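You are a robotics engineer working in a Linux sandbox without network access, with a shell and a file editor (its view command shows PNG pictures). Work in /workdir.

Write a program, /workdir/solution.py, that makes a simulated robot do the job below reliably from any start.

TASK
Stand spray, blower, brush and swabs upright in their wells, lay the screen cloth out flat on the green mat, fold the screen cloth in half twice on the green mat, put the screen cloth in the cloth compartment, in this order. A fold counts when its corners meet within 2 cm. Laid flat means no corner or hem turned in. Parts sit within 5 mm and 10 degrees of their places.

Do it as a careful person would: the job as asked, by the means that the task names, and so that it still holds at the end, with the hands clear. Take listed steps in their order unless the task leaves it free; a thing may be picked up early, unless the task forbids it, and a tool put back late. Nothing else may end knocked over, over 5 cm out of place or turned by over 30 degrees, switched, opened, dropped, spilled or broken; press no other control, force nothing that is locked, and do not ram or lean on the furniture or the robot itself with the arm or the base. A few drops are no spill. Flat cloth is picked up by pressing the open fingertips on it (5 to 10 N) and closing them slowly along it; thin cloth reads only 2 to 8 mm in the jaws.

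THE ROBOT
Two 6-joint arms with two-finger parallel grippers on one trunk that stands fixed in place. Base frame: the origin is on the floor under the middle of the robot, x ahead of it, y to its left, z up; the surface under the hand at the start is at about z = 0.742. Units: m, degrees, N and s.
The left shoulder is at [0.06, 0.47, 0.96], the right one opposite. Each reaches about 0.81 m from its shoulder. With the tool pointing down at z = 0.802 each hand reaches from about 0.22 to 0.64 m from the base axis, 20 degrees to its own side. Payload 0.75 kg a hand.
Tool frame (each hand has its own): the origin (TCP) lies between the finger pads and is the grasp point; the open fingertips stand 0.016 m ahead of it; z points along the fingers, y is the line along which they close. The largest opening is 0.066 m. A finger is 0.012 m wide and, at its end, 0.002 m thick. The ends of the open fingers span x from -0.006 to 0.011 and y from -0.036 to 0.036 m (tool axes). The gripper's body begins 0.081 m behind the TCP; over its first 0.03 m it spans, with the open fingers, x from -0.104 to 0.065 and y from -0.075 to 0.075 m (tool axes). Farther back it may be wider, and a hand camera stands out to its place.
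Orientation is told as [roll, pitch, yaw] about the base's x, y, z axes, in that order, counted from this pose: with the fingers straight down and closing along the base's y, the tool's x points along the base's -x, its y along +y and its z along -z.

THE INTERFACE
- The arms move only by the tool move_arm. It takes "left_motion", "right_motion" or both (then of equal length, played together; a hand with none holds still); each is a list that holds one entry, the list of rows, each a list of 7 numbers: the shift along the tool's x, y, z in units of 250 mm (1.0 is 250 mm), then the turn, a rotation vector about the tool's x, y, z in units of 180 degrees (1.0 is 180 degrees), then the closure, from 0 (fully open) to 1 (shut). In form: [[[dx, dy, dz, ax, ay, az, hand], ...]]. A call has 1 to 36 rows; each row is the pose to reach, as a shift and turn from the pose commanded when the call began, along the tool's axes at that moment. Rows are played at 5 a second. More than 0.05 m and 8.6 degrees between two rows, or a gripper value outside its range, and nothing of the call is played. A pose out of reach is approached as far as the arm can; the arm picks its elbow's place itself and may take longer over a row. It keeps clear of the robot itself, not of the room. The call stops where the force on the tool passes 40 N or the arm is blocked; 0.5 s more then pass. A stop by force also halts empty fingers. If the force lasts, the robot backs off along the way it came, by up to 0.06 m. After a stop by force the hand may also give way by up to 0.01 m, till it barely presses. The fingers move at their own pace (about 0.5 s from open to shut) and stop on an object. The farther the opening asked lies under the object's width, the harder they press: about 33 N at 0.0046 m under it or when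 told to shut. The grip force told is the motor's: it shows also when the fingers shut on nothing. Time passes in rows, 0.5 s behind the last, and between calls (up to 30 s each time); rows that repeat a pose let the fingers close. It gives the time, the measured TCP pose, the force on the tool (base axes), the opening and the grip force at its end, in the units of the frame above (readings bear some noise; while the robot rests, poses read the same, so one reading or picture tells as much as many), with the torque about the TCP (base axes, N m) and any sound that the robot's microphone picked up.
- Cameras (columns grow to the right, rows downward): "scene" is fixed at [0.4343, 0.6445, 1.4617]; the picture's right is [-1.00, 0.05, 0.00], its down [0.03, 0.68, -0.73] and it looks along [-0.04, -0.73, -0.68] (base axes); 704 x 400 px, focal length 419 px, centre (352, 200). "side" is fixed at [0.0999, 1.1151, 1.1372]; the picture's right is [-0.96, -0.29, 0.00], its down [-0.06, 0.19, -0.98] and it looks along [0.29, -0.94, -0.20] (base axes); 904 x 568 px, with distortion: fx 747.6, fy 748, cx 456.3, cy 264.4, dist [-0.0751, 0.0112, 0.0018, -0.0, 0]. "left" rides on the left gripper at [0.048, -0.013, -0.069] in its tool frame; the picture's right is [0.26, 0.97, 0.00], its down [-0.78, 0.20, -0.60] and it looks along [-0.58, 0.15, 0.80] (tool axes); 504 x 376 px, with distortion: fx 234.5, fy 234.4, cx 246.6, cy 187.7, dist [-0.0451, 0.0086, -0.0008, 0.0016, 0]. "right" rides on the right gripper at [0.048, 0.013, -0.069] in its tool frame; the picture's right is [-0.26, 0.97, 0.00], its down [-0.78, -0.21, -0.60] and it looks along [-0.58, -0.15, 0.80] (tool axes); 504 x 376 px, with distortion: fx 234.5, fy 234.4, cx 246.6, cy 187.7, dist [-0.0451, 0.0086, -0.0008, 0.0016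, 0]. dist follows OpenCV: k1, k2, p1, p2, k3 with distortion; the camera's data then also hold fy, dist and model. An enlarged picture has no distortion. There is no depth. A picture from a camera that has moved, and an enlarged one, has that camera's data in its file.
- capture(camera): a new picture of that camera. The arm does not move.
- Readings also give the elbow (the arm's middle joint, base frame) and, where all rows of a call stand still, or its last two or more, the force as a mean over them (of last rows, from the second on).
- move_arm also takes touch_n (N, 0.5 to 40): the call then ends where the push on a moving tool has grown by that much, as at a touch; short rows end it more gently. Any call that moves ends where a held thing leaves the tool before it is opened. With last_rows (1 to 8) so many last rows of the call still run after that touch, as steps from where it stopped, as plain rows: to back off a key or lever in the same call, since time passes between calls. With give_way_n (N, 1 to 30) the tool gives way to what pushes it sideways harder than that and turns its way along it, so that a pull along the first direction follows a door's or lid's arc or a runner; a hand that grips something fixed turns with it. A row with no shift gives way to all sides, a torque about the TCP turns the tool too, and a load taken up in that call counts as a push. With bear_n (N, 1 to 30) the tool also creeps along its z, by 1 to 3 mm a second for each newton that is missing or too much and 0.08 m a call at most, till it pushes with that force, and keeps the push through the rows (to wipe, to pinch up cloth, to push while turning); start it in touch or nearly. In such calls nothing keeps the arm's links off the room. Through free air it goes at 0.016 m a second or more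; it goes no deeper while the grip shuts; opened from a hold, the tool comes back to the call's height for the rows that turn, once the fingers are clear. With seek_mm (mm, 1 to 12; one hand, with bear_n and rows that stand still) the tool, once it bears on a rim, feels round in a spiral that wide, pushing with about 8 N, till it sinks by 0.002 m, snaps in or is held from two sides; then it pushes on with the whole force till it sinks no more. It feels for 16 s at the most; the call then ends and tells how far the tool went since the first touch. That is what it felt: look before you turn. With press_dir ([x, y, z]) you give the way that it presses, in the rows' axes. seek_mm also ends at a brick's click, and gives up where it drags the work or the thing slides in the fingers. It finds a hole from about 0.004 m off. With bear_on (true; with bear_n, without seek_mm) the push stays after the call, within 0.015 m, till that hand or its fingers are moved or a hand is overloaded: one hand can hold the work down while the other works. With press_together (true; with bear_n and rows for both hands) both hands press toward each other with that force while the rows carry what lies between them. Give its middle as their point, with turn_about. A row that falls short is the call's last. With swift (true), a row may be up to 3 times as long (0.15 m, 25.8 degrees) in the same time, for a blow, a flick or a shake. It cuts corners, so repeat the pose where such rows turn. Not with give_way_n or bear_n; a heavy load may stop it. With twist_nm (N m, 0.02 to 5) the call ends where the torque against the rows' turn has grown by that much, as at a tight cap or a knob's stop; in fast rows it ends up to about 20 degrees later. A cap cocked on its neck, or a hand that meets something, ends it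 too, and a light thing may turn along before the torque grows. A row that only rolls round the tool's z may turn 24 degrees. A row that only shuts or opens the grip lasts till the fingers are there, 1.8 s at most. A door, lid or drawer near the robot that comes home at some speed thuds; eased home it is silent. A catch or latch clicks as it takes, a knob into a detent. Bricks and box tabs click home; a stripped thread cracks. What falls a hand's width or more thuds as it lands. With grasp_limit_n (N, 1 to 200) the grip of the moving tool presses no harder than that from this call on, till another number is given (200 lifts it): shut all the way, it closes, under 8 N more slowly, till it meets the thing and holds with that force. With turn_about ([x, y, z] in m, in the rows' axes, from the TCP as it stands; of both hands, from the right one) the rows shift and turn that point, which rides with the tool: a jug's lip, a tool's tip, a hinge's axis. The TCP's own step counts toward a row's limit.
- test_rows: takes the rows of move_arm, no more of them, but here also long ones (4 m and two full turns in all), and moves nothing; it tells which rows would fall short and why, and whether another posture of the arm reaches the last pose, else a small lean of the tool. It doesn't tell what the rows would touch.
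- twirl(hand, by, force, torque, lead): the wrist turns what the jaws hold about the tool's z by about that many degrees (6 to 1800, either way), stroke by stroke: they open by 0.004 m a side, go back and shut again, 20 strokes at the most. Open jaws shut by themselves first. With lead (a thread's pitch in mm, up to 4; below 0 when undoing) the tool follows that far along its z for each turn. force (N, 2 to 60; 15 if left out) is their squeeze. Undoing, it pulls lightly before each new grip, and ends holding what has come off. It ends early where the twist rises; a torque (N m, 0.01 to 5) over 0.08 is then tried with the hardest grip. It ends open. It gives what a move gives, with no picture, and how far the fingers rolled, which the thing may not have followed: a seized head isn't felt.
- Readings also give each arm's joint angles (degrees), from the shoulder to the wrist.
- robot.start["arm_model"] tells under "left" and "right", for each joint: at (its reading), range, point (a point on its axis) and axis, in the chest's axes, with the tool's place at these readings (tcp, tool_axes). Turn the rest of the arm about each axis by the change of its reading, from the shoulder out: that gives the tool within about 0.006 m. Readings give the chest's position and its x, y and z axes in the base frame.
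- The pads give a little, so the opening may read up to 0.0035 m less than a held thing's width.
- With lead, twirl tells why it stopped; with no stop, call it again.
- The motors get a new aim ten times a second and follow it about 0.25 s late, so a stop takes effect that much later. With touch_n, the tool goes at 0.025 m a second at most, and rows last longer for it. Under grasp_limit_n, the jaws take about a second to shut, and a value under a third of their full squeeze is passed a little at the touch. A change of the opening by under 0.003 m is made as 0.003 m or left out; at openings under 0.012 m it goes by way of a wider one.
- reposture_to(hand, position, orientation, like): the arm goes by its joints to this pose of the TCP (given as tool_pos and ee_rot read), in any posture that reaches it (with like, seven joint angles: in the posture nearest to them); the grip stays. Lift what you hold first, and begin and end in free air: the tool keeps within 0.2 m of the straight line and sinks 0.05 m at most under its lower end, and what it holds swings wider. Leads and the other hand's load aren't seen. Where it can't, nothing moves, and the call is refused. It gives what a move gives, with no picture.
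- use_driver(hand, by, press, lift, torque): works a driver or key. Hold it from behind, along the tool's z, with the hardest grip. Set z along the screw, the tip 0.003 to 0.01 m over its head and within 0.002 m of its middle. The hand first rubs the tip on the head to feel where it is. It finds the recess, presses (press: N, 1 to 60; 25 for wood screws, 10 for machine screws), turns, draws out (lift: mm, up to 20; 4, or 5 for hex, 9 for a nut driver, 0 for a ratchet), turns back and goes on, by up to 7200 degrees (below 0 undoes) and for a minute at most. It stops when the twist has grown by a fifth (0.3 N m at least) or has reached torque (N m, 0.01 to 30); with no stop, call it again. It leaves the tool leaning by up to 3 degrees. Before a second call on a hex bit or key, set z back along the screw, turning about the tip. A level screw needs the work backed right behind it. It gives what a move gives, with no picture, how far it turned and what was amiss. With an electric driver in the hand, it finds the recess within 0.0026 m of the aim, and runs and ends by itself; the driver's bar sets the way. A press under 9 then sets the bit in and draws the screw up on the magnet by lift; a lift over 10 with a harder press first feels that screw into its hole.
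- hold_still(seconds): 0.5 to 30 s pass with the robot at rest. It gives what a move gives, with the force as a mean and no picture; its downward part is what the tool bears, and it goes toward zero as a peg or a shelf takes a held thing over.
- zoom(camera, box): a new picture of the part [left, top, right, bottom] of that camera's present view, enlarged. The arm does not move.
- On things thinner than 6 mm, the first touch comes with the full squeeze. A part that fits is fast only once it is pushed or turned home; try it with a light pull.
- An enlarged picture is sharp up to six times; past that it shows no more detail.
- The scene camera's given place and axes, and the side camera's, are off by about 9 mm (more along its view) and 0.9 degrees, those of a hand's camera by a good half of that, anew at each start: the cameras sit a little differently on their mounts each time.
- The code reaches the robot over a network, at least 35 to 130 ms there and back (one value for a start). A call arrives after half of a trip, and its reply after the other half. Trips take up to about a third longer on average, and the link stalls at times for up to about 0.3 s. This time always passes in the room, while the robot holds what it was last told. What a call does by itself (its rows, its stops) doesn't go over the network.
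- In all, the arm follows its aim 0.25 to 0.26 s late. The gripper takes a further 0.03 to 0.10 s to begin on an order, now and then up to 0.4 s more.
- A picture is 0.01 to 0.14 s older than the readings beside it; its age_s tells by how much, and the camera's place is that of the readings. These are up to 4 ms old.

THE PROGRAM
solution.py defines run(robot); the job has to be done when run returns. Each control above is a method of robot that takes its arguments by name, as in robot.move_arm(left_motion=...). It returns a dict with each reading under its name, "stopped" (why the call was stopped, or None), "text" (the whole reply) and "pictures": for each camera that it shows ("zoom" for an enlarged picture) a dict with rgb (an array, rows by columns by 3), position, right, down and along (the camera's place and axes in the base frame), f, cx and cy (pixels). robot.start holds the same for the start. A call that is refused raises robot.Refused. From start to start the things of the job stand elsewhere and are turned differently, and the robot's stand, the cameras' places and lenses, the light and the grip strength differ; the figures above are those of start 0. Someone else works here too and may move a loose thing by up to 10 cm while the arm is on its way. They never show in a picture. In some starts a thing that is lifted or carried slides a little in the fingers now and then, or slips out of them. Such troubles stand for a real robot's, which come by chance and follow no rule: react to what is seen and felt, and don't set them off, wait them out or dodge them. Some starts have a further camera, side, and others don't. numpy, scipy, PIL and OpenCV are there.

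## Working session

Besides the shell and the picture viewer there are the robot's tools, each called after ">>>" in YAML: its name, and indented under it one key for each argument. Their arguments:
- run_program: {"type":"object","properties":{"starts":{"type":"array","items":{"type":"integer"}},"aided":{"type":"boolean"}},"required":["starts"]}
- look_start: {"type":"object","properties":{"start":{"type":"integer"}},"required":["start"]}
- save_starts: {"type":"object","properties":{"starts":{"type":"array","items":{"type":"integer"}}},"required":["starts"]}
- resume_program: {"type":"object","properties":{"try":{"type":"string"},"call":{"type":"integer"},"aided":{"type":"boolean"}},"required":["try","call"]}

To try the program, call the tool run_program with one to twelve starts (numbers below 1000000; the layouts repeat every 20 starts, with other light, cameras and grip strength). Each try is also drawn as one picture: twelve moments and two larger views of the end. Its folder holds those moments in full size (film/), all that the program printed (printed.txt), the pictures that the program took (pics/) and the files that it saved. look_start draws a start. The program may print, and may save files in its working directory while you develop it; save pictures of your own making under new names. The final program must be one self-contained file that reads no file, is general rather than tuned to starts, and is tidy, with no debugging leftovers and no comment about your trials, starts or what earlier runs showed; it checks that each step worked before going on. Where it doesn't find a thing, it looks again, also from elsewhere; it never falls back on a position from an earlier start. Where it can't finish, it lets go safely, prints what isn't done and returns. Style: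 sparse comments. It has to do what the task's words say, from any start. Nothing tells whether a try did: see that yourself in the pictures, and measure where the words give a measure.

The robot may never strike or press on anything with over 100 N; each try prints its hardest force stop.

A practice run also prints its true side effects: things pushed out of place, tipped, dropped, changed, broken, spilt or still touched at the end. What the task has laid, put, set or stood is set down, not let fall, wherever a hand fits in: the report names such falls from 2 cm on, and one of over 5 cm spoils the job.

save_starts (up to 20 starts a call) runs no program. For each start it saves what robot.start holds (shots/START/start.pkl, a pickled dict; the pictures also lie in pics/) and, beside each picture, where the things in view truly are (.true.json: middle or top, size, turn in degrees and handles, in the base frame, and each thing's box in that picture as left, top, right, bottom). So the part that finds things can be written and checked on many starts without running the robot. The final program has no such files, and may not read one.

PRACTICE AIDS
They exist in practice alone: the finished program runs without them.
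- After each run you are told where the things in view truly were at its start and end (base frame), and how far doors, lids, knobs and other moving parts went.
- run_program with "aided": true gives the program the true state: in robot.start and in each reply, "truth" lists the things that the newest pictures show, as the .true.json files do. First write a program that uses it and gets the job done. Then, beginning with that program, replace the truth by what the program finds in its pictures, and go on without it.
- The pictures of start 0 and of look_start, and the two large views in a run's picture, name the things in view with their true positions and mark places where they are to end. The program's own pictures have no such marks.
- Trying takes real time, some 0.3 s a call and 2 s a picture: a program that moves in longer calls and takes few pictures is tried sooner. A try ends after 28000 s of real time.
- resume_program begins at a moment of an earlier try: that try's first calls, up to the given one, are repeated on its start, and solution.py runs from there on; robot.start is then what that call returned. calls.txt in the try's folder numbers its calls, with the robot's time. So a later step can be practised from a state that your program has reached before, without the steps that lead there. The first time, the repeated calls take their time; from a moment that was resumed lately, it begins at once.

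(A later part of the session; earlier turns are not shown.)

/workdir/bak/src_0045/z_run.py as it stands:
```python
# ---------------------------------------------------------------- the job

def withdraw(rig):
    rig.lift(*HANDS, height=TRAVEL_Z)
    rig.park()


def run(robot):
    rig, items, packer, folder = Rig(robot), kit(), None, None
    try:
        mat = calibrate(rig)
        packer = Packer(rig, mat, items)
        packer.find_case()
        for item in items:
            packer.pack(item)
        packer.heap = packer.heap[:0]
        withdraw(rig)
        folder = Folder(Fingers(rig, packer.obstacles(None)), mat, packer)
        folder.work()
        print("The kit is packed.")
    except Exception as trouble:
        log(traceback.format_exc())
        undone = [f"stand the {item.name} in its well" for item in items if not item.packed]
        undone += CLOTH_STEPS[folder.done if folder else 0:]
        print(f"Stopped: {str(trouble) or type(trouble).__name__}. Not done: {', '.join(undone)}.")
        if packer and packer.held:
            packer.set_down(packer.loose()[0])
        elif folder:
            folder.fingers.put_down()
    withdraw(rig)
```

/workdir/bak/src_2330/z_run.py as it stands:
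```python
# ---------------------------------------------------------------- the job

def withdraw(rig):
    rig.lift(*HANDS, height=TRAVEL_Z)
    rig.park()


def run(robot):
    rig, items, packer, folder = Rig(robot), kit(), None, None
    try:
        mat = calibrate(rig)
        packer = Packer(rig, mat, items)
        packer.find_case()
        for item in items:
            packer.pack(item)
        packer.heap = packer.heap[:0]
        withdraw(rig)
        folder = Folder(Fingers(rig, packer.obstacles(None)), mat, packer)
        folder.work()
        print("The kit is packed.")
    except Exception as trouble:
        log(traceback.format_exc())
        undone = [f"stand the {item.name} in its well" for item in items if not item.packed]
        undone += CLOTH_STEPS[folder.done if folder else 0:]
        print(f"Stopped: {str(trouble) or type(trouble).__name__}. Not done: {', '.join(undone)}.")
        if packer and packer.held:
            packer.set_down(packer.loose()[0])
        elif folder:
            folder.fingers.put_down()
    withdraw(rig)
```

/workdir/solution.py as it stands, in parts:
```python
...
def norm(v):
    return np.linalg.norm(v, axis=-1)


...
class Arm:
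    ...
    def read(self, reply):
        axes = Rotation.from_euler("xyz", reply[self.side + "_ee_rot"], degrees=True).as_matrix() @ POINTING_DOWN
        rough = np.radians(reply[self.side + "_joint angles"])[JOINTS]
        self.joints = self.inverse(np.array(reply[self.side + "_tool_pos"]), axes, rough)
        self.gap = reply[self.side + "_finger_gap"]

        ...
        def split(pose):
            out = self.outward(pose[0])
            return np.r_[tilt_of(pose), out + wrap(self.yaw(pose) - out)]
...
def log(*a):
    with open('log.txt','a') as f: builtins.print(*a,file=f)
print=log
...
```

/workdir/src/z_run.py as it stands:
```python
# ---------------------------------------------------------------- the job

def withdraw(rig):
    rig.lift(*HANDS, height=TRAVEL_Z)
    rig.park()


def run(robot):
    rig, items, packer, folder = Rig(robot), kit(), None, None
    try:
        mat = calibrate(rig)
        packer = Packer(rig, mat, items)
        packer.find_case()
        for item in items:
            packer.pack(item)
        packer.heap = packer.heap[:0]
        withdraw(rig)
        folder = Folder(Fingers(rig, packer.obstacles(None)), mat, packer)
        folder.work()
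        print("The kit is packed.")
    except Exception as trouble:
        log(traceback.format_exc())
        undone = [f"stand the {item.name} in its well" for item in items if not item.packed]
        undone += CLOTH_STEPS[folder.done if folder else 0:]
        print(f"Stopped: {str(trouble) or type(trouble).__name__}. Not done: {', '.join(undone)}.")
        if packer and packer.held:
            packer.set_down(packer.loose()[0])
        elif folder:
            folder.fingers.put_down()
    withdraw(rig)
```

```bash
cd /workdir; cat > /tmp/pk2.py <<'E'
import re,sys,glob,numpy as np
for f in sorted(glob.glob('runs/0[5-9]*/log.txt')+glob.glob('runs/1*/log.txt')):
    L=open(f,errors='ignore').read().split('\n')
    idx=[i for i,l in enumerate(L) if re.match(r'n\d+_stowed',l)]
    if not idx: continue
    P=lambda l:np.array(eval(re.search(r'\[\[.*?\]\]',l).group()))
    before=[l for l in L[:idx[-1]] if re.match(r'n\d+_look',l)][-1]; sc=[l for l in L[:idx[-1]] if l.startswith('scooped')]
    a,b=P(before),P(L[idx[-1]]); o=np.argsort(a[:,2]+b[:,2]); d=(b-a)[o]; d=d-d[0]
    s=open(f[:-7]+'solution.py').read() if glob.glob(f[:-7]+'solution.py') else ''
    print(f[5:-8],sc[-1][:22] if sc else '',re.findall(r'fingers.scoop\(packet.*',s)[:1],'%d->%d'%tuple(1000*np.linalg.norm(c[:,None]-c,axis=-1).max() for c in (a,b)),(d[1:,:2]*1000).round().astype(int).tolist())
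E
python3 /tmp/pk2.py; grep -n "start()" runs/083_start96/solution.py | head; grep -n "def scoop" -A12 runs/083_start96/solution.py
```

```text
058_start32  ['fingers.scoop(packet, start, way, keys(0.04))'] 13->16 [[0, 0], [7, -9], [-1, 0]]
060_start35  ['fingers.scoop(packet, start + HALO * way, way, keys(0.04))'] 33->39 [[3, -11], [-1, -10], [2, -12]]
060_start36  ['fingers.scoop(packet, start + HALO * way, way, keys(0.04))'] 92->24 [[-3, -2], [-2, -9], [51, 41]]
060_start38  ['fingers.scoop(packet, start + HALO * way, way, keys(0.04))'] 30->20 [[-13, -9], [-21, -8], [-11, -14]]
060_start43  ['fingers.scoop(packet, start + HALO * way, way, keys(0.04))'] 17->26 [[-2, 1], [0, -8], [3, -14]]
060_start49  ['fingers.scoop(packet, start + HALO * way, way, keys(0.04))'] 21->11 [[-2, 2], [-3, -2], [0, -5]]
063_start60  ['fingers.scoop(packet, start + HALO * way, way, keys(0.04), STOW_SCOOP)'] 19->21 [[-5, -4], [-2, -1], [3, -16]]
063_start63  ['fingers.scoop(packet, start + HALO * way, way, keys(0.04), STOW_SCOOP)'] 28->39 [[-7, -12], [1, 1], [-2, 1]]
063_start64  ['fingers.scoop(packet, start + HALO * way, way, keys(0.04), STOW_SCOOP)'] 23->36 [[0, -9], [-6, -19], [-1, -10]]
063_start65  ['fingers.scoop(packet, start + HALO * way, way, keys(0.04), STOW_SCOOP)'] 36->26 [[-2, 1], [-2, 0], [1, 7]]
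063_start66  ['fingers.scoop(packet, start + HALO * way, way, keys(0.04), STOW_SCOOP)'] 18->19 [[-2, 3], [-3, 0], [5, -8]]
063_start69  ['fingers.scoop(packet, start + HALO * way, way, keys(0.04), STOW_SCOOP)'] 27->24 [[-1, 1], [5, -3], [6, -2]]
063_start71  ['fingers.scoop(packet, start + HALO * way, way, keys(0.04), STOW_SCOOP)'] 21->27 [[-2, 2], [-2, 2], [9, -12]]
067_start32  ['fingers.scoop(packet, start + HALO * way, way, keys(0.04), STOW_SCOOP, STOW_TILT)'] 16->24 [[-1, 1], [5, -18], [-2, -2]]
077_start32  [] 61->17 [[-2, -17], [0, -46], [5, -54]]
078_start72  [] 55->45 [[-2, -10], [-6, -6], [4, -15]]
078_start73  [] 28->124 [[58, -61], [87, -102], [-3, -11]]
078_start74  [] 31->34 [[19, -35], [15, -23], [22, -39]]
078_start77  [] 73->38 [[26, 24], [3, -5], [-4, 1]]
078_start83  [] 45->30 [[16, -18], [22, -27], [30, -30]]
081_start72 scooped 0.0078 0.02613 ['fingers.scoop(packet, start + HALO * way, way, *FOLD_SCOOP)'] 24->25 [[4, -2], [-2, 3], [10, -12]]
082_start84 scooped 0.009 0.020250 ['fingers.scoop(packet, start + HALO * way, way, *FOLD_SCOOP)'] 17->17 [[-2, 0], [-6, -10], [3, -22]]
082_start85 scooped 0.0091 0.02167 ['fingers.scoop(packet, start + HALO * way, way, *FOLD_SCOOP)'] 49->15 [[29, 4], [1, 0], [19, 1]]
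082_start86 scooped 0.0083 0.02292 ['fingers.scoop(packet, start + HALO * way, way, *FOLD_SCOOP)'] 29->21 [[0, 0], [-4, -17], [4, -20]]
082_start87 scooped 0.0082 0.02259 ['fingers.scoop(packet, start + HALO * way, way, *FOLD_SCOOP)'] 16->16 [[-1, 0], [6, -20], [-3, -12]]
082_start88 scooped 0.0038 0.02443 ['fingers.scoop(packet, start + HALO * way, way, *FOLD_SCOOP)'] 29->24 [[2, -3], [-1, -8], [3, -16]]
082_start89 scooped 0.0024 0.02407 ['fingers.scoop(packet, start + HALO * way, way, *FOLD_SCOOP)'] 28->24 [[2, -3], [1, -3], [14, -26]]
082_start90 scooped 0.0048 0.02475 ['fingers.scoop(packet, start + HALO * way, way, *FOLD_SCOOP)'] 42->17 [[-8, 7], [-1, 27], [3, 11]]
082_start91 scooped 0.0078 0.02199 ['fingers.scoop(packet, start + HALO * way, way, *FOLD_SCOOP)'] 13->15 [[-1, -6], [-1, -1], [6, -18]]
082_start92 scooped 0.0039 0.02473 ['fingers.scoop(packet, start + HALO * way, way, *FOLD_SCOOP)'] 33->47 [[-10, -5], [-1, -5], [5, -20]]
082_start94 scooped 0.0092 0.02148 ['fingers.scoop(packet, start + HALO * way, way, *FOLD_SCOOP)'] 13->17 [[0, -1], [3, -4], [6, -17]]
082_start95 scooped 0.0029 0.03540 ['fingers.scoop(packet, start + HALO * way, way, *FOLD_SCOOP)'] 23->16 [[1, 11], [1, 5], [4, 0]]
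083_start100 scooped 0.003 0.031817 ['fingers.scoop(packet, start + HALO * way, way, *FOLD_SCOOP)'] 31->31 [[-5, -2], [0, -1], [6, -12]]
083_start107 scooped 0.0042 0.03288 ['fingers.scoop(packet, start + HALO * way, way, *FOLD_SCOOP)'] 28->34 [[2, -15], [3, -4], [-2, -9]]
083_start96 scooped 0.0072 0.02785 ['fingers.scoop(packet, start + HALO * way, way, *FOLD_SCOOP)'] 17->24 [[-2, 1], [-1, -8], [11, -22]]
083_start98 scooped 0.0031 0.03608 ['fingers.scoop(packet, start + HALO * way, way, *FOLD_SCOOP)'] 40->64 [[-5, 3], [-19, 31], [2, 0]]
083_start99 scooped 0.0078 0.02707 ['fingers.scoop(packet, start + HALO * way, way, *FOLD_SCOOP)'] 36->36 [[-8, -7], [0, 0], [11, -25]]
120_start108 scooped 0.0103 0.02337 ['fingers.scoop(packet, start + HALO * way, way)'] 21->20 [[1, -4], [-2, 2], [0, -8]]
120_start110 scooped 0.01 0.0210747 ['fingers.scoop(packet, start + HALO * way, way)'] 19->20 [[0, -1], [-4, -12], [7, -25]]
120_start111 scooped 0.01 0.0235082 ['fingers.scoop(packet, start + HALO * way, way)'] 16->18 [[-2, 0], [2, -7], [-1, -17]]
120_start112 scooped 0.0109 0.02222 ['fingers.scoop(packet, start + HALO * way, way)'] 19->18 [[-4, 1], [-6, -8], [-6, -14]]
120_start113 scooped 0.0068 0.02306 ['fingers.scoop(packet, start + HALO * way, way)'] 27->26 [[0, 3], [0, -2], [9, -6]]
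120_start115 scooped 0.0099 0.02343 ['fingers.scoop(packet, start + HALO * way, way)'] 15->21 [[-2, 3], [-2, -3], [3, -10]]
120_start116 scooped 0.007 0.022570 ['fingers.scoop(packet, start + HALO * way, way)'] 10->19 [[-1, 2], [6, -18], [1, 0]]
120_start117 scooped 0.0101 0.02236 ['fingers.scoop(packet, start + HALO * way, way)'] 15->15 [[-2, 3], [2, -7], [7, -11]]
2280:def which_start():
2400:END_SCOOP=FOLD_SCOOP=((.041,.045,.049)[which_start()%3],3)
1765:    def scoop(self, sheet, edge, way, opening, tilt):
1766-        """Takes all layers at an edge with the right hand: one finger stays on them while the other sweeps in."""
1767-        arm = self.arms["right"]
1768-        pose = arm.level(at(edge + way * (opening / 2 - 0.006), CLOTH_Z), bearing(way) - 90)
1769-        if pose is None:
1770-            raise Lost
1771-        self.approach(sheet, {"right": pitched(pose, way, tilt)}, opening, 0.002)
1772-        if self.rub({"right": way * opening / 2}, np.linspace(opening, 0, 9)[1:], PINCH_FORCE):
1773-            self.rig.press("right", PINCH_FORCE, 0.0, rows=2)
1774-        self.carry(0.06, right=[raised(arm.goal, 0.004), raised(arm.goal, 0.014)])
1775-        log("scooped", arm.gap, (self.tip("right")[:2] - edge) @ way)
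1776-
1777-    def carry(self, speed, **routes):
```

```bash
cd /workdir; ls; wc -l src/*; cat dev/vary.py; cat dev/build.py
```

```text
bak
dev
pics
runs
shots
solution.py
src
start0
tmp
view
   202 src/a_geometry.py
   410 src/b_arms.py
   189 src/c_calibration.py
   295 src/d_items.py
   162 src/e_sheet.py
   396 src/f_wells.py
   150 src/g_fingers.py
   268 src/h_spread.py
   126 src/i_folds.py
    30 src/z_run.py
  2228 total
ROUNDS=16
_stow=Folder.stow
def _stow2(self, packet):
    ok=_stow(self, packet)
    if ok:
        try:
            case=self.packer.case; way=case.axes[1]; F=self.fingers; ob=F.obstacles; F.obstacles=ob[ob[:,2]>CASE_Z+.01]
            view=self.packer.find_case(); p=sheet_in([view, self.rig.look("scene")], FLOOR_Z+.007)
            self.around=p.centre; log('EXTRA'); self.draw_top(p.corners().mean(0)[1], way, .01*way)
        except Exception: log(traceback.format_exc())
    return ok
Folder.stow=_stow2
"""build.py: final; build.py dev: the same with logging; build.py lib; build.py dev/xN.py"""
import sys,glob,re,ast
parts=sorted(glob.glob('/workdir/src/[a-y]_*.py'))
mode=sys.argv[1] if len(sys.argv)>1 else 'final'
lib='\n\n'.join(open(p).read() for p in parts)
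open('/workdir/dev/lib.py','w').write(lib+'\nlog=print\ndef note(*a,**k): pass\n')
run=open('/workdir/src/z_run.py').read()
pre=open('/workdir/dev/devtools.py').read()+'\n\n'+open('/workdir/dev/xlib.py').read()+'\n\n'
if mode=='final':
    out='\n'.join(l for l in (lib+'\n\n'+run).split('\n') if not re.match(r'\s*(log\(|note\(|\w+\.views = )',l)); ast.parse(out)
elif mode=='dev':
    run=run.replace('Rig(robot)','Rig(Spy(robot))').replace('        packer = Packer(','        checkpoint("cal", rig, mat=mat)\n        packer = Packer(')
    run=run.replace('        folder = Folder(','        checkpoint("items", rig, mat=mat, case=packer.case)\n        folder = Folder(')
    out=lib+'\n\n'+pre+open('/workdir/dev/vary.py').read()+'\n\n'+run
elif mode!='lib': out=lib+'\n\n'+pre+run.split('def run(')[0]+open(mode).read()
if mode!='lib': open('/workdir/solution.py','w').write(out)
```

```bash
cd /workdir; cat src/a_geometry.py src/b_arms.py
```

```text
"""Packs a cleaning kit: four upright items into their wells, then the cloth, flattened and folded twice."""
import contextlib
import itertools
from collections import namedtuple

import cv2
import numpy as np
from scipy.ndimage import gaussian_filter, map_coordinates
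from scipy.optimize import least_squares
from scipy.spatial import cKDTree
from scipy.spatial.transform import Rotation

HANDS = ("left", "right")
TABLE_Z = 0.740
MAT_Z = 0.742
UP = np.array([0.0, 0.0, 1.0])
POINTING_DOWN = np.diag([-1.0, 1.0, -1.0])
JAW = 0.066
TIP = 0.016


class GiveUp(Exception):
    """A step could not be done."""


class Lost(Exception):
    """A thing is not where it should be, on the table or in a hand."""


# ---------------------------------------------------------------- geometry

def norm(v):
    return np.linalg.norm(v, axis=-1)


def unit(v):
    v = np.asarray(v, float)
    return v / np.maximum(norm(v), 1e-12)[..., None]


def rotation(vector):
    return cv2.Rodrigues(np.asarray(vector, float))[0]


def turn_between(a, b):
    """Rotation vector, in base axes, that takes orientation a to b."""
    return Rotation.from_matrix(b @ a.T).as_rotvec()


def yawed(degrees):
    return rotation(UP * np.radians(degrees))


def facing(heading, lean=0.0, spin=0.0):
    """Fingers down, rolled by spin, then leaning towards the heading."""
    return yawed(heading) @ rotation([0, -np.radians(lean), 0]) @ yawed(spin) @ POINTING_DOWN


def tilt_of(pose):
    """Rotation vector that takes fingers pointing down to those of the pose."""
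    axis = np.cross(-UP, pose[1][:, 2])
    return unit(axis) * np.arctan2(norm(axis), -pose[1][2, 2])


def lean_of(pose):
    return np.degrees(norm(tilt_of(pose)))


def raised(pose, height):
    return pose[0] + height * UP, pose[1]


def tip_of(pose):
    return pose[0] + TIP * pose[1][:, 2]


def bearing(v):
    return np.degrees(np.arctan2(v[1], v[0]))


def towards(degrees):
    return np.array([np.cos(np.radians(degrees)), np.sin(np.radians(degrees))])


def wrap(degrees, period=360.0):
    return (degrees + period / 2) % period - period / 2


def at(xy, z):
    return np.array([xy[0], xy[1], z], float)


def left_of(v):
    return np.stack([-v[..., 1], v[..., 0]], -1)


def blobs(mask, least=1):
    """Connected parts of a mask, largest first."""
    count, labels, stats, _ = cv2.connectedComponentsWithStats(mask.astype(np.uint8))
    order = 1 + np.argsort(-stats[1:, cv2.CC_STAT_AREA])
    return [labels == k for k in order if stats[k, cv2.CC_STAT_AREA] >= least]


def morph(mask, operation, size):
    kernel = cv2.getStructuringElement(cv2.MORPH_ELLIPSE, (size, size))
    return cv2.morphologyEx(mask.astype(np.uint8), operation, kernel) > 0


def sample(image, pixels, outside=np.nan):
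    where = np.moveaxis(np.asarray(pixels)[..., ::-1], -1, 0)
    return map_coordinates(image, where, order=1, cval=outside)


class View:
    """A picture and the pose of the camera that took it."""

    def __init__(self, picture):
        self.rgb, self.cache = picture["rgb"], {}
        self.size = np.array(self.rgb.shape[1::-1])
        self.focal = np.array([picture["f"], picture.get("fy", picture["f"])])
        self.centre = np.array([picture["cx"], picture["cy"]]) - 0.5
        self.dist = np.asarray(picture.get("dist", np.zeros(5)), float)
        u, _, v = np.linalg.svd(np.array([picture["right"], picture["down"], picture["along"]]).T)
        self.told = (np.array(picture["position"], float), u @ v)
        self.position, self.axes = self.told

    def project(self, points, pose=None):
        position, axes = pose or (self.position, self.axes)
        c = (np.asarray(points) - position) @ axes
        depth = np.maximum(c[..., 2], 1e-4)
        x, y = c[..., 0] / depth, c[..., 1] / depth
        k1, k2, p1, p2, k3 = self.dist
        r = np.minimum(x * x + y * y, 3.0)
        s = 1 + r * (k1 + r * (k2 + r * k3))
        near = r < 3.0
        xd = x * s + near * (2 * p1 * x * y + p2 * (r + 2 * x * x))
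        yd = y * s + near * (p1 * (r + 2 * y * y) + 2 * p2 * x * y)
        return np.stack([xd, yd], -1) * self.focal + self.centre

    def rays(self, pixels):
        pixels = np.asarray(pixels, float)
        flat = ((pixels - self.centre) / self.focal).reshape(-1, 1, 2)
        flat = cv2.undistortPoints(flat, np.eye(3), self.dist).reshape(pixels.shape)
        return unit(np.concatenate([flat, np.ones(flat.shape[:-1] + (1,))], -1) @ self.axes.T)

    def on_plane(self, pixels, z):
        rays = self.rays(pixels)
        return self.position + rays * ((z - self.position[2]) / np.minimum(rays[..., 2:], -1e-3))

    def scale(self, point):
        """Pixels to the metre at this point."""
        return self.focal[0] / norm(point - self.position)

    def inside(self, pixels, margin=0):
        return np.all((pixels >= margin) & (pixels <= self.size - 1 - margin), -1)

    def shows(self, points):
        """Whether points are in the picture and not behind an arm or the camera's own fingers."""
        rays = unit(points - self.position)
        free = self.inside(self.project(points), 2)
        for centre, radius in self.balls:
            free &= rays @ (centre - self.position) < np.sqrt(max(norm(centre - self.position) ** 2 - radius ** 2, 0))
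        if self.tool is not None:
            eye, rays = (self.position - self.tool[0]) @ self.tool[1], rays @ self.tool[1]
            depth = (points - self.tool[0]) @ self.tool[1][:, 2]
            for back in np.linspace(0, 0.075, 22):
                p = eye + rays * ((TIP + 0.003 - back - eye[2]) / np.maximum(rays[..., 2:], 0.01))
                beyond = abs(p[..., 1]) - self.gap / 2
                free &= ((depth < p[..., 2]) | (abs(p[..., 0] - 0.001) > 0.009 + 0.2 * back)
                         | (beyond < -0.0015) | (beyond > 0.008 + 0.6 * back))
        return free

    def logs(self, blur):
        if blur not in self.cache:
            self.cache[blur] = cv2.split(np.log(cv2.GaussianBlur(self.rgb.astype(np.float32), (0, 0), blur) + 3))
        return self.cache[blur]

    def colours(self, blur=0.8):
        """Log brightness and the log ratios red/green and blue/green."""
        red, green, blue = self.logs(blur)
        return (red + green + blue) / 3, red - green, blue - green


class Raster:
    """A grid on a level plane, onto which views are warped. Rows run along x, columns along y."""

    def __init__(self, low, high, step):
        self.low, self.step = np.asarray(low, float), step
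        self.shape = tuple(np.ceil((np.asarray(high) - self.low) / step).astype(int))
        self.xy = self.low + np.moveaxis(np.indices(self.shape), 0, -1) * step

    def warp(self, view, image, z, outside=0):
        pixels = view.project(np.dstack([self.xy, np.full(self.shape, z)]))
        pixels = np.clip(pixels, -1e4, 1e4).astype(np.float32)
        return cv2.remap(image.astype(np.float32), pixels, None, cv2.INTER_LINEAR, borderValue=[outside] * 3)

    def cells(self, xy):
        """Points as (column, row), the order that OpenCV uses."""
        return ((np.asarray(xy)[..., :2] - self.low) / self.step)[..., ::-1]

    def points(self, cells):
        return self.low + np.asarray(cells, float)[..., ::-1] * self.step
# ---------------------------------------------------------------- arms

JOINTS = [0, 1, 3, 4, 5, 6]
# How far each joint trails its aim, by friction and by droop: a fixed part and a part per N m.
FRICTION = np.radians([[0.17, 0.50, 0.48, 0.17, 0.24, 0.20], [0, 0.10, 0, 0, 0, 0]])
DROOP = np.radians([[0, 0.25, 0, 0, 0, 0], [0, 0.17, 0.11, 0.7, 0.38, 0]])
# Error terms of an arm: joint zeros, sag per N m, stand shift, camera shift, camera turn.
ERROR_MEAN = np.r_[np.zeros(6), np.radians([0, 0.04, 0.13, 0, -0.3, 0]), np.zeros(9)]
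ERROR_SPREAD = np.r_[np.radians([1, 1, 1, 3, 1.5, 3]), np.radians([0.01, 0.03, 0.05, 0.3, 0.2, 0.1]),
                     [0.003] * 3, [0.005] * 3, np.radians([0.5] * 3)]

# Balls that fit closely around a hand: x, y, z in its tool frame, and the radius.
HAND_HULL = np.array([(-0.088, 0, -0.115, 0.033), (-0.05, 0, -0.125, 0.035), (0.05, 0, -0.08, 0.03), (0, 0, -0.125, 0.055),
                      (0, -0.05, -0.1, 0.035), (0, 0.05, -0.1, 0.035), (0, 0, -0.17, 0.045), (0, 0, -0.2, 0.045),
                      (0, -0.03, -0.05, 0.025), (0, 0.03, -0.05, 0.025), (0, 0, -0.005, 0.035)])


class Arm:
    """Kinematics of one arm, with the errors between its readings and its true pose."""

    def __init__(self, side, start):
        model = start["arm_model"][side]
        chest, chest_axes = np.array(start["chest position"]), np.array(start["chest axes"]).T
        self.side = side
        self.zero = np.radians(model["at"])[JOINTS]
        self.limits = np.radians(model["range"])[JOINTS]
        self.pivots = chest + np.array(model["point"])[JOINTS] @ chest_axes.T
        self.hinges = unit(np.array(model["axis"])[JOINTS] @ chest_axes.T)
        u, _, v = np.linalg.svd(chest_axes @ np.array(model["tool_axes"]).T)
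        self.home = (chest + chest_axes @ model["tcp"], u @ v)
        self.shoulder = self.pivots[1]
        self.hand_length = norm(self.home[0] - self.pivots[4])
        self.links = norm(np.diff(self.pivots[[1, 2, 4]], axis=0))
        self.span = self.links.sum()
        upper, lower = unit(np.diff(self.pivots[[1, 2, 4]], axis=0))
        self.straight_elbow = self.zero[2] - np.arccos(upper @ lower)
        position, axes = View(start["pictures"][side]).told
        tcp = np.array(start[side + "_tool_pos"])
        self.mount = (self.home[1].T @ (position - tcp), self.home[1].T @ axes)
        self.errors = ERROR_MEAN.copy()
        self.joints = self.zero.copy()
        self.read(start)
        self.wanted = self.joints.copy()
        self.aim = self.forward(self.joints)[:2]
        self.aim_known = False
        self.goal = self.pose
        self.closure = float(np.clip(1 - self.gap / JAW, 0, 1))

    def forward(self, joints):
        turn, shift, pivots, hinges = np.eye(3), np.zeros(3), [], []
        for pivot, hinge, angle in zip(self.pivots, self.hinges, joints - self.zero):
            pivots.append(turn @ pivot + shift)
            hinges.append(turn @ hinge)
            step = rotation(hinge * angle)
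            shift = shift + turn @ (pivot - step @ pivot)
            turn = turn @ step
        return turn @ self.home[0] + shift, turn @ self.home[1], np.array(pivots), np.array(hinges)

    def inverse(self, position, axes, joints):
        stretch = position - self.hand_length * axes[:, 2] - self.shoulder
        position = position - unit(stretch) * max(0.0, norm(stretch) - self.span + 0.001)
        for _ in range(25):
            p, r, pivots, hinges = self.forward(joints)
            miss = np.r_[position - p, turn_between(r, axes)]
            if norm(miss) < 2e-5:
                break
            jacobian = np.vstack([np.cross(hinges, p - pivots).T, hinges.T])
            step = np.linalg.solve(jacobian.T @ jacobian + 1e-5 * np.eye(6), jacobian.T @ miss)
            joints = joints + step * min(1.0, 0.3 / norm(step))
            joints[2] = max(joints[2], self.straight_elbow + 0.05)
        return joints

    def torques(self, joints):
        tcp, axes, pivots, hinges = self.forward(joints)
        centres = np.array([pivots[0], *((pivots[1:5] + pivots[2:6]) / 2), tcp - axes @ [0.01, 0, 0.095]])
        weights = -9.81 * np.outer([0, 0.8, 0.35, 0.4, 0.12, 0.55], UP)
        return np.array([np.cross(centres[j:] - pivots[j], weights[j:]).sum(0) @ hinges[j] for j in range(6)])

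    def servo_aim(self, joints, way):
        """The joint aim that brings the arm to these joints when it moves this way (-1 to 1 for each)."""
        load = self.torques(joints)
        return joints - DROOP[0] - DROOP[1] * load + way * (FRICTION[0] + FRICTION[1] * abs(load))

    def true_pose(self, joints, errors=None, torques=None):
        errors = self.errors if errors is None else errors
        torques = self.torques(joints) if torques is None else torques
        position, axes = self.forward(joints + errors[:6] + errors[6:12] * torques)[:2]
        return position + errors[12:15], axes

    def joints_for(self, pose, seed):
        """The joint readings at which the tool truly has this pose, or comes near it with the elbow still bent."""
        stretch = pose[0] - self.hand_length * pose[1][:, 2] - self.shoulder
        position = pose[0] - self.errors[12:15] - unit(stretch) * max(0.0, norm(stretch) - self.span + 0.01)
        joints = self.inverse(position, pose[1], seed + self.errors[:6]) - self.errors[:6]
        return joints - self.errors[6:12] * self.torques(joints)

    def camera(self, tool, errors=None):
        errors = self.errors if errors is None else errors
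        return (tool[0] + tool[1] @ (self.mount[0] + errors[15:18]),
                tool[1] @ rotation(errors[18:21]) @ self.mount[1])

    def joints_of(self, view):
        axes = view.told[1] @ self.mount[1].T
        return self.inverse(view.told[0] - axes @ self.mount[0], axes, self.joints)

    def read(self, reply):
        axes = Rotation.from_euler("xyz", reply[self.side + "_ee_rot"], degrees=True).as_matrix() @ POINTING_DOWN
        rough = np.radians(reply[self.side + "_joint angles"])[JOINTS]
        self.joints = self.inverse(np.array(reply[self.side + "_tool_pos"]), axes, rough)
        self.gap = reply[self.side + "_finger_gap"]

    @property
    def pose(self):
        return self.true_pose(self.joints)

    def outward(self, point):
        return bearing(np.asarray(point)[:2] - self.shoulder[:2])

    def can(self, pose):
        """Whether the pose is in reach, clear of the joints' ends and of a straight wrist."""
        position, axes = pose
        stretch = position - self.hand_length * axes[:, 2] - self.shoulder
        if not 0.19 < norm(stretch) < self.span - 0.014:
            return False
        upper = self.upper_arm(stretch)
        forearm = unit(stretch - upper)
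        hinge = unit(np.cross(forearm, axes[:, 2]))
        return (unit(upper)[2] > np.sin(np.radians(11)) and hinge @ np.cross(UP, unit(at(stretch, 0))) > -0.5
                and hinge @ axes[:, 1] > -0.93 and np.cos(np.radians(119)) < forearm @ axes[:, 2] < np.cos(np.radians(20)))

    def upper_arm(self, stretch):
        """From the shoulder to the elbow, when the wrist is this far from the shoulder."""
        length, (upper, lower) = norm(stretch), self.links
        angle = np.arcsin(stretch[2] / length) + np.arccos(min(1.0, (upper ** 2 + length ** 2 - lower ** 2) / (2 * upper * length)))
        return upper * (unit(at(stretch, 0)) * np.cos(angle) + UP * np.sin(angle))

    def hull(self, pose):
        """Centres and radii of balls around the hand and the forearm."""
        wrist = pose[0] - self.hand_length * pose[1][:, 2]
        forearm = np.linspace(wrist, self.shoulder + self.upper_arm(wrist - self.shoulder), 7)
        return np.r_[pose[0] + HAND_HULL[:, :3] @ pose[1].T, forearm], np.r_[HAND_HULL[:, 3], np.full(7, 0.04)]

    def reach(self, point, yaw=None, least=0, most=70, ahead=0.0):
        """The pose at a point that leans outward no more than it has to, or None."""
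        out = self.outward(point)
        for lean in np.arange(least, most + 0.1, 2):
            axes = facing(out, lean, 0 if yaw is None else yaw - out)
            if self.can((point - ahead * axes[:, 2], axes)):
                return point - ahead * axes[:, 2], axes
        return None

    def level(self, point, yaw):
        """The most upright pose that has both fingertips at the height of the point, or None."""
        for lean in sorted(range(-30, 41, 2), key=abs):
            axes = facing(yaw, lean)
            if self.can((point - TIP * axes[:, 2], axes)):
                return point - TIP * axes[:, 2], axes
        return None

    def bulk(self):
        """Balls, as (centre, radius), that enclose the arm and the hand."""
        tcp, axes = self.pose
        joints = self.forward(self.joints + self.errors[:6])[2][[1, 2, 4]]
        chain = np.vstack([self.shoulder - 0.1 * UP, joints, tcp - 0.12 * axes[:, 2]])
        balls = [(p, 0.07) for a, b in zip(chain, chain[1:]) for p in np.linspace(a, b, 6)]
        return balls + [(tcp + axes @ [x, 0, z], radius) for x, z, radius in (
            (-0.05, -0.13, 0.1), (0.02, -0.11, 0.09), (0.06, -0.075, 0.045), (0, -0.055, 0.03 + self.gap / 2),
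            (0, -0.025, 0.02 + self.gap / 2), (0, 0.003, 0.015 + self.gap / 2))]

    def above(self, pose, height):
        """A pose higher up with the same yaw."""
        return self.reach(pose[0] + height * UP, self.yaw(pose)) or (pose[0] + height * UP, pose[1])

    def yaw(self, pose):
        return bearing(-(rotation(-tilt_of(pose)) @ pose[1])[:, 0])

    def blend(self, a, b, part):
        """Orientation between two poses; the roll goes the way round that the wrist allows."""
        def split(pose):
            out = self.outward(pose[0])
            return np.r_[tilt_of(pose), out + wrap(self.yaw(pose) - out)]
        mixed = split(a) * (1 - part) + split(b) * part
        return rotation(mixed[:3]) @ facing(mixed[3])

    def line(self, start, end, count):
        return [(start[0] + (end[0] - start[0]) * k / count, self.blend(start, end, k / count))
                for k in range(1, count + 1)]

    def rows_needed(self, start, end, speed):
        path = [start] + self.line(start, end, 4)
        turn = sum(norm(turn_between(a[1], b[1])) for a, b in zip(path, path[1:]))
        return max(1, int(np.ceil(max(norm(end[0] - start[0]) / (speed / 5), np.degrees(turn) / 6.5))))


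class Rig:
    """The robot, moved and looked through in true coordinates."""

    def __init__(self, robot):
        self.robot = robot
        self.arms = {side: Arm(side, robot.start) for side in HANDS}
        self.scene = View(robot.start["pictures"]["scene"]).told
        self.reply = robot.start

    def take(self, reply):
        self.reply = reply
        for arm in self.arms.values():
            arm.read(reply)
        return reply

    def send(self, plans, **options):
        """Plays lists of (joint aims, closure). Gives the reason of a stop, or None."""
        rows = {side: [(*self.arms[side].forward(q)[:2], closure) for q, closure in plan]
                for side, plan in plans.items()}
        last = {side: self.arms[side].aim for side in plans}
        steps = []
        for row in zip(*rows.values()):
            row = dict(zip(rows, row))
            turns = {side: turn_between(last[side][1], row[side][1]) for side in row}
            longest = max(max(norm(row[s][0] - last[s][0]) / 0.049, norm(turns[s]) / 0.147) for s in row)
            parts = 1 + int(longest / (3 if options.get("swift") else 1))
            for part in np.arange(1, parts + 1) / parts:
                steps.append({s: (last[s][0] + (row[s][0] - last[s][0]) * part,
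                                  rotation(turns[s] * part) @ last[s][1], row[s][2]) for s in row})
            last = row
        for chunk in np.array_split(np.arange(len(steps)), -(-len(steps) // 36)):
            motions = {}
            for side in plans:
                origin, axes = self.arms[side].aim
                motions[side + "_motion"] = [[
                    [*map(float, axes.T @ (p - origin) / 0.25), *map(float, axes.T @ turn_between(axes, r) / np.pi),
                     float(np.clip(closure, 0, 1))] for p, r, closure in (steps[k][side] for k in chunk)]]
            stopped = self.take(self.robot.move_arm(**motions, **options))["stopped"]
            for side in plans:
                arm = self.arms[side]
                arm.aim, arm.closure = steps[chunk[-1]][side][:2], steps[chunk[-1]][side][2]
                if stopped:
                    arm.aim, arm.goal, arm.wanted = arm.forward(arm.joints)[:2], arm.pose, arm.joints
                    arm.aim_known = False
            if stopped:
                return stopped
        return None

    def follow(self, paths, closures=None, relax=True, **options):
        """Follows equally long lists of true poses, leading each joint by its friction."""
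        plans = {}
        for side, path in paths.items():
            arm = self.arms[side]
            joints, ways = [arm.wanted], [np.zeros(6)]
            for pose in path:
                joints.append(arm.joints_for(pose, joints[-1]))
                ways.append(np.clip(ways[-1] + (joints[-1] - joints[-2]) / np.radians(0.3), -1, 1))
            shut = np.broadcast_to((closures or {}).get(side, arm.closure), len(path))
            plans[side] = [(arm.servo_aim(q, way), c) for q, way, c in zip(joints[1:], ways[1:], shut)]
            if relax:
                plans[side] += [plans[side][-1]] * 2 + [(arm.servo_aim(joints[-1], 0), shut[-1])]
            arm.goal, arm.wanted = path[-1], joints[-1]
        return self.send(plans, **options)

    def paths(self, routes, speed):
        """The rows along straight lines through equally long lists of poses."""
        paths = {side: route[:1] for side, route in routes.items()}
        for leg in list(zip(*routes.values()))[1:]:
            count = max(self.arms[side].rows_needed(paths[side][-1], end, speed) for side, end in zip(routes, leg))
            for side, end in zip(routes, leg):
                paths[side] += self.arms[side].line(paths[side][-1], end, count)
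        return paths

    def gaps(self, paths):
        """The room between the two arms in each row."""
        gaps = []
        for row in zip(*paths.values()):
            (a, a_radii), (b, b_radii) = (arm.hull(dict(zip(paths, row)).get(side, arm.goal)) for side, arm in self.arms.items())
            gaps.append((norm(a[:, None] - b) - a_radii[:, None] - b_radii).min())
        return np.array(gaps)

    def move(self, speed=0.17, closures=None, relax=True, close=False, **routes):
        """Goes in straight lines through a pose, or a list of poses, for each hand given. They may only meet if close."""
        routes = {side: route if isinstance(route, list) else [route] for side, route in routes.items()}
        paths = self.paths({side: [self.arms[side].goal] + route for side, route in routes.items()}, speed)
        gaps = self.gaps(paths)
        if gaps.min() < min(0.0, gaps[0]) - 0.004 and not close:
            log("TOO NEAR", gaps.round(3))
            return "the arms would meet"
        for side in routes:
            arm = self.arms[side]
            if not arm.aim_known and arm.goal[0][2] > TABLE_Z + 0.04:
                self.synchronise(side)
        stopped = self.follow({side: path[1:] for side, path in paths.items()}, closures, relax)
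        for side in routes:
            arm = self.arms[side]
            if abs(arm.wanted - arm.joints).max() > np.radians(2.5) or norm(arm.pose[0] - arm.goal[0]) > 0.009:
                arm.aim_known = False
        return stopped

    def settle(self, *sides, within=0.0012):
        """Nudges the joints until the tools are at their goals."""
        extra = {side: np.zeros(6) for side in sides}
        for side in sides:
            if not self.arms[side].aim_known and self.arms[side].goal[0][2] > TABLE_Z + 0.04:
                self.synchronise(side)
        for _ in range(4):
            plans = {}
            for side in sides:
                arm = self.arms[side]
                miss = arm.wanted - arm.joints
                if norm(arm.pose[0] - arm.goal[0]) > within or norm(miss) > np.radians(1.0):
                    extra[side] = np.where(extra[side] * miss > 0, extra[side], 0) + 0.7 * miss.clip(-0.02, 0.02)
                    push = arm.servo_aim(arm.wanted + extra[side], 0.9 * np.tanh(miss / np.radians(0.04)))
                    plans[side] = [(push, arm.closure)] * 3 + [(arm.servo_aim(arm.wanted, 0), arm.closure)]
            if not plans or self.send(plans):
                return

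    def home_in(self, side, poses):
        """Goes through poses that lie close together, adding at each what the joints fell short by before."""
        arm, way, extra = self.arms[side], np.zeros(6), np.zeros(6)
        for pose in poses:
            joints = arm.joints_for(pose, arm.wanted)
            way = np.clip(way + (joints - arm.wanted) / np.radians(0.3), -1, 1)
            arm.goal, arm.wanted = pose, joints
            if self.send({side: [(arm.servo_aim(joints + extra, way), arm.closure)] * 2}):
                raise Lost
            extra += 0.7 * (joints - arm.joints).clip(-0.01, 0.01)
            log("  home", ((arm.pose[0] - pose[0]) * 1000).round(1), np.degrees(arm.joints - joints).round(2))

    def synchronise(self, side):
        """Makes the controller's aim known again; only in free air."""
        arm = self.arms[side]
        position, axes = arm.forward(arm.servo_aim(arm.wanted, 0))[:2]
        angles = Rotation.from_matrix(axes @ POINTING_DOWN).as_euler("xyz", degrees=True)
        like = np.zeros(7)
        like[JOINTS] = np.degrees(arm.wanted)
        try:
            self.take(self.robot.reposture_to(hand=side, position=position.tolist(), orientation=angles.tolist(),
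                                              like=like.tolist()))
            arm.aim, arm.aim_known = (position, axes), True
        except self.robot.Refused:
            pass

    def jaws(self, openings, rows=2, **options):
        """Sets the opening, in metres, of each hand given."""
        plans = {}
        for side, opening in openings.items():
            arm = self.arms[side]
            still = arm.inverse(*arm.aim, arm.wanted)
            plans[side] = [(still, closure) for closure in np.linspace(arm.closure, 1 - opening / JAW, rows + 1)[1:]]
        return self.send(plans, **options)

    def press(self, side, force, opening=None, rows=3, way=-UP, **options):
        """Bears with a force, straight down unless told otherwise, and may close the fingers meanwhile."""
        arm = self.arms[side]
        opening = JAW * (1 - arm.closure) if opening is None else opening
        aim = arm.aim
        stopped = self.jaws({side: opening}, rows, bear_n=force, press_dir=(way @ aim[1]).tolist(), **options)
        if not stopped:
            arm.aim = (aim[0] + way * (way @ (arm.forward(arm.joints)[0] - aim[0])), aim[1])
        arm.goal, arm.wanted, arm.aim_known = arm.pose, arm.joints, False
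        return stopped

    def look(self, camera, box=None):
        if box is None:
            view = View(self.robot.capture(camera=camera)["pictures"][camera])
        else:
            view = View(self.robot.zoom(camera=camera, box=[int(v) for v in box])["pictures"]["zoom"])
        view.camera, view.tool = camera, None
        view.balls = [ball for side in HANDS if side != camera for ball in self.arms[side].bulk()]
        if camera == "scene":
            view.position, view.axes = self.scene
        else:
            arm = self.arms[camera]
            view.joints, view.gap = arm.joints_of(view), arm.gap
            view.tool = arm.true_pose(view.joints)
            view.position, view.axes = arm.camera(view.tool)
        return view

    def look_at(self, camera, points, margin=1.15):
        """An enlarged picture that takes in these points."""
        frame = View(self.robot.start["pictures"][camera])
        pose = self.scene if camera == "scene" else self.arms[camera].camera(self.arms[camera].pose)
        pixels = np.clip(frame.project(points, pose), 0, frame.size)
        low, high = pixels.min(0), pixels.max(0)
        half = frame.size / 2 * np.clip(((high - low) * margin / frame.size).max(), 1 / 6, 1)
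        middle = np.clip((low + high) / 2, half, frame.size - half)
        if half[0] > 0.45 * frame.size[0]:
            return self.look(camera)
        return self.look(camera, np.round(np.r_[middle - half, middle + half]))

    def lift(self, *sides, height=0.87):
        """Raises those hands straight up that are lower than this."""
        low = {side: self.arms[side].goal for side in sides if self.arms[side].goal[0][2] < height - 0.01}
        if low:
            self.move(relax=False, **{side: [(pose[0] + 0.03 * UP, pose[1]), self.arms[side].above(pose, max(height - pose[0][2], 0.03))]
                                      for side, pose in low.items()})

    def vantage(self, side, target, distance):
        """A pose from which the hand's camera sees the target between the open fingers."""
        arm = self.arms[side]
        for lean in range(0, 62, 3):
            axes = facing(arm.outward(target), lean)
            pose = (target - axes @ (arm.mount[0] + distance * unit([-0.42, 0, 1])), axes)
            if arm.can(pose):
                return pose
        return self.parked(side)

    def parked(self, side):
        arm = self.arms[side]
        out = 12.0 if side == "left" else 0.0
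        return at(arm.shoulder[:2] + 0.27 * towards(out), 1.03), facing(out)

    def park(self, *sides):
        self.move(speed=0.22, **{side: self.parked(side) for side in sides or HANDS})
```

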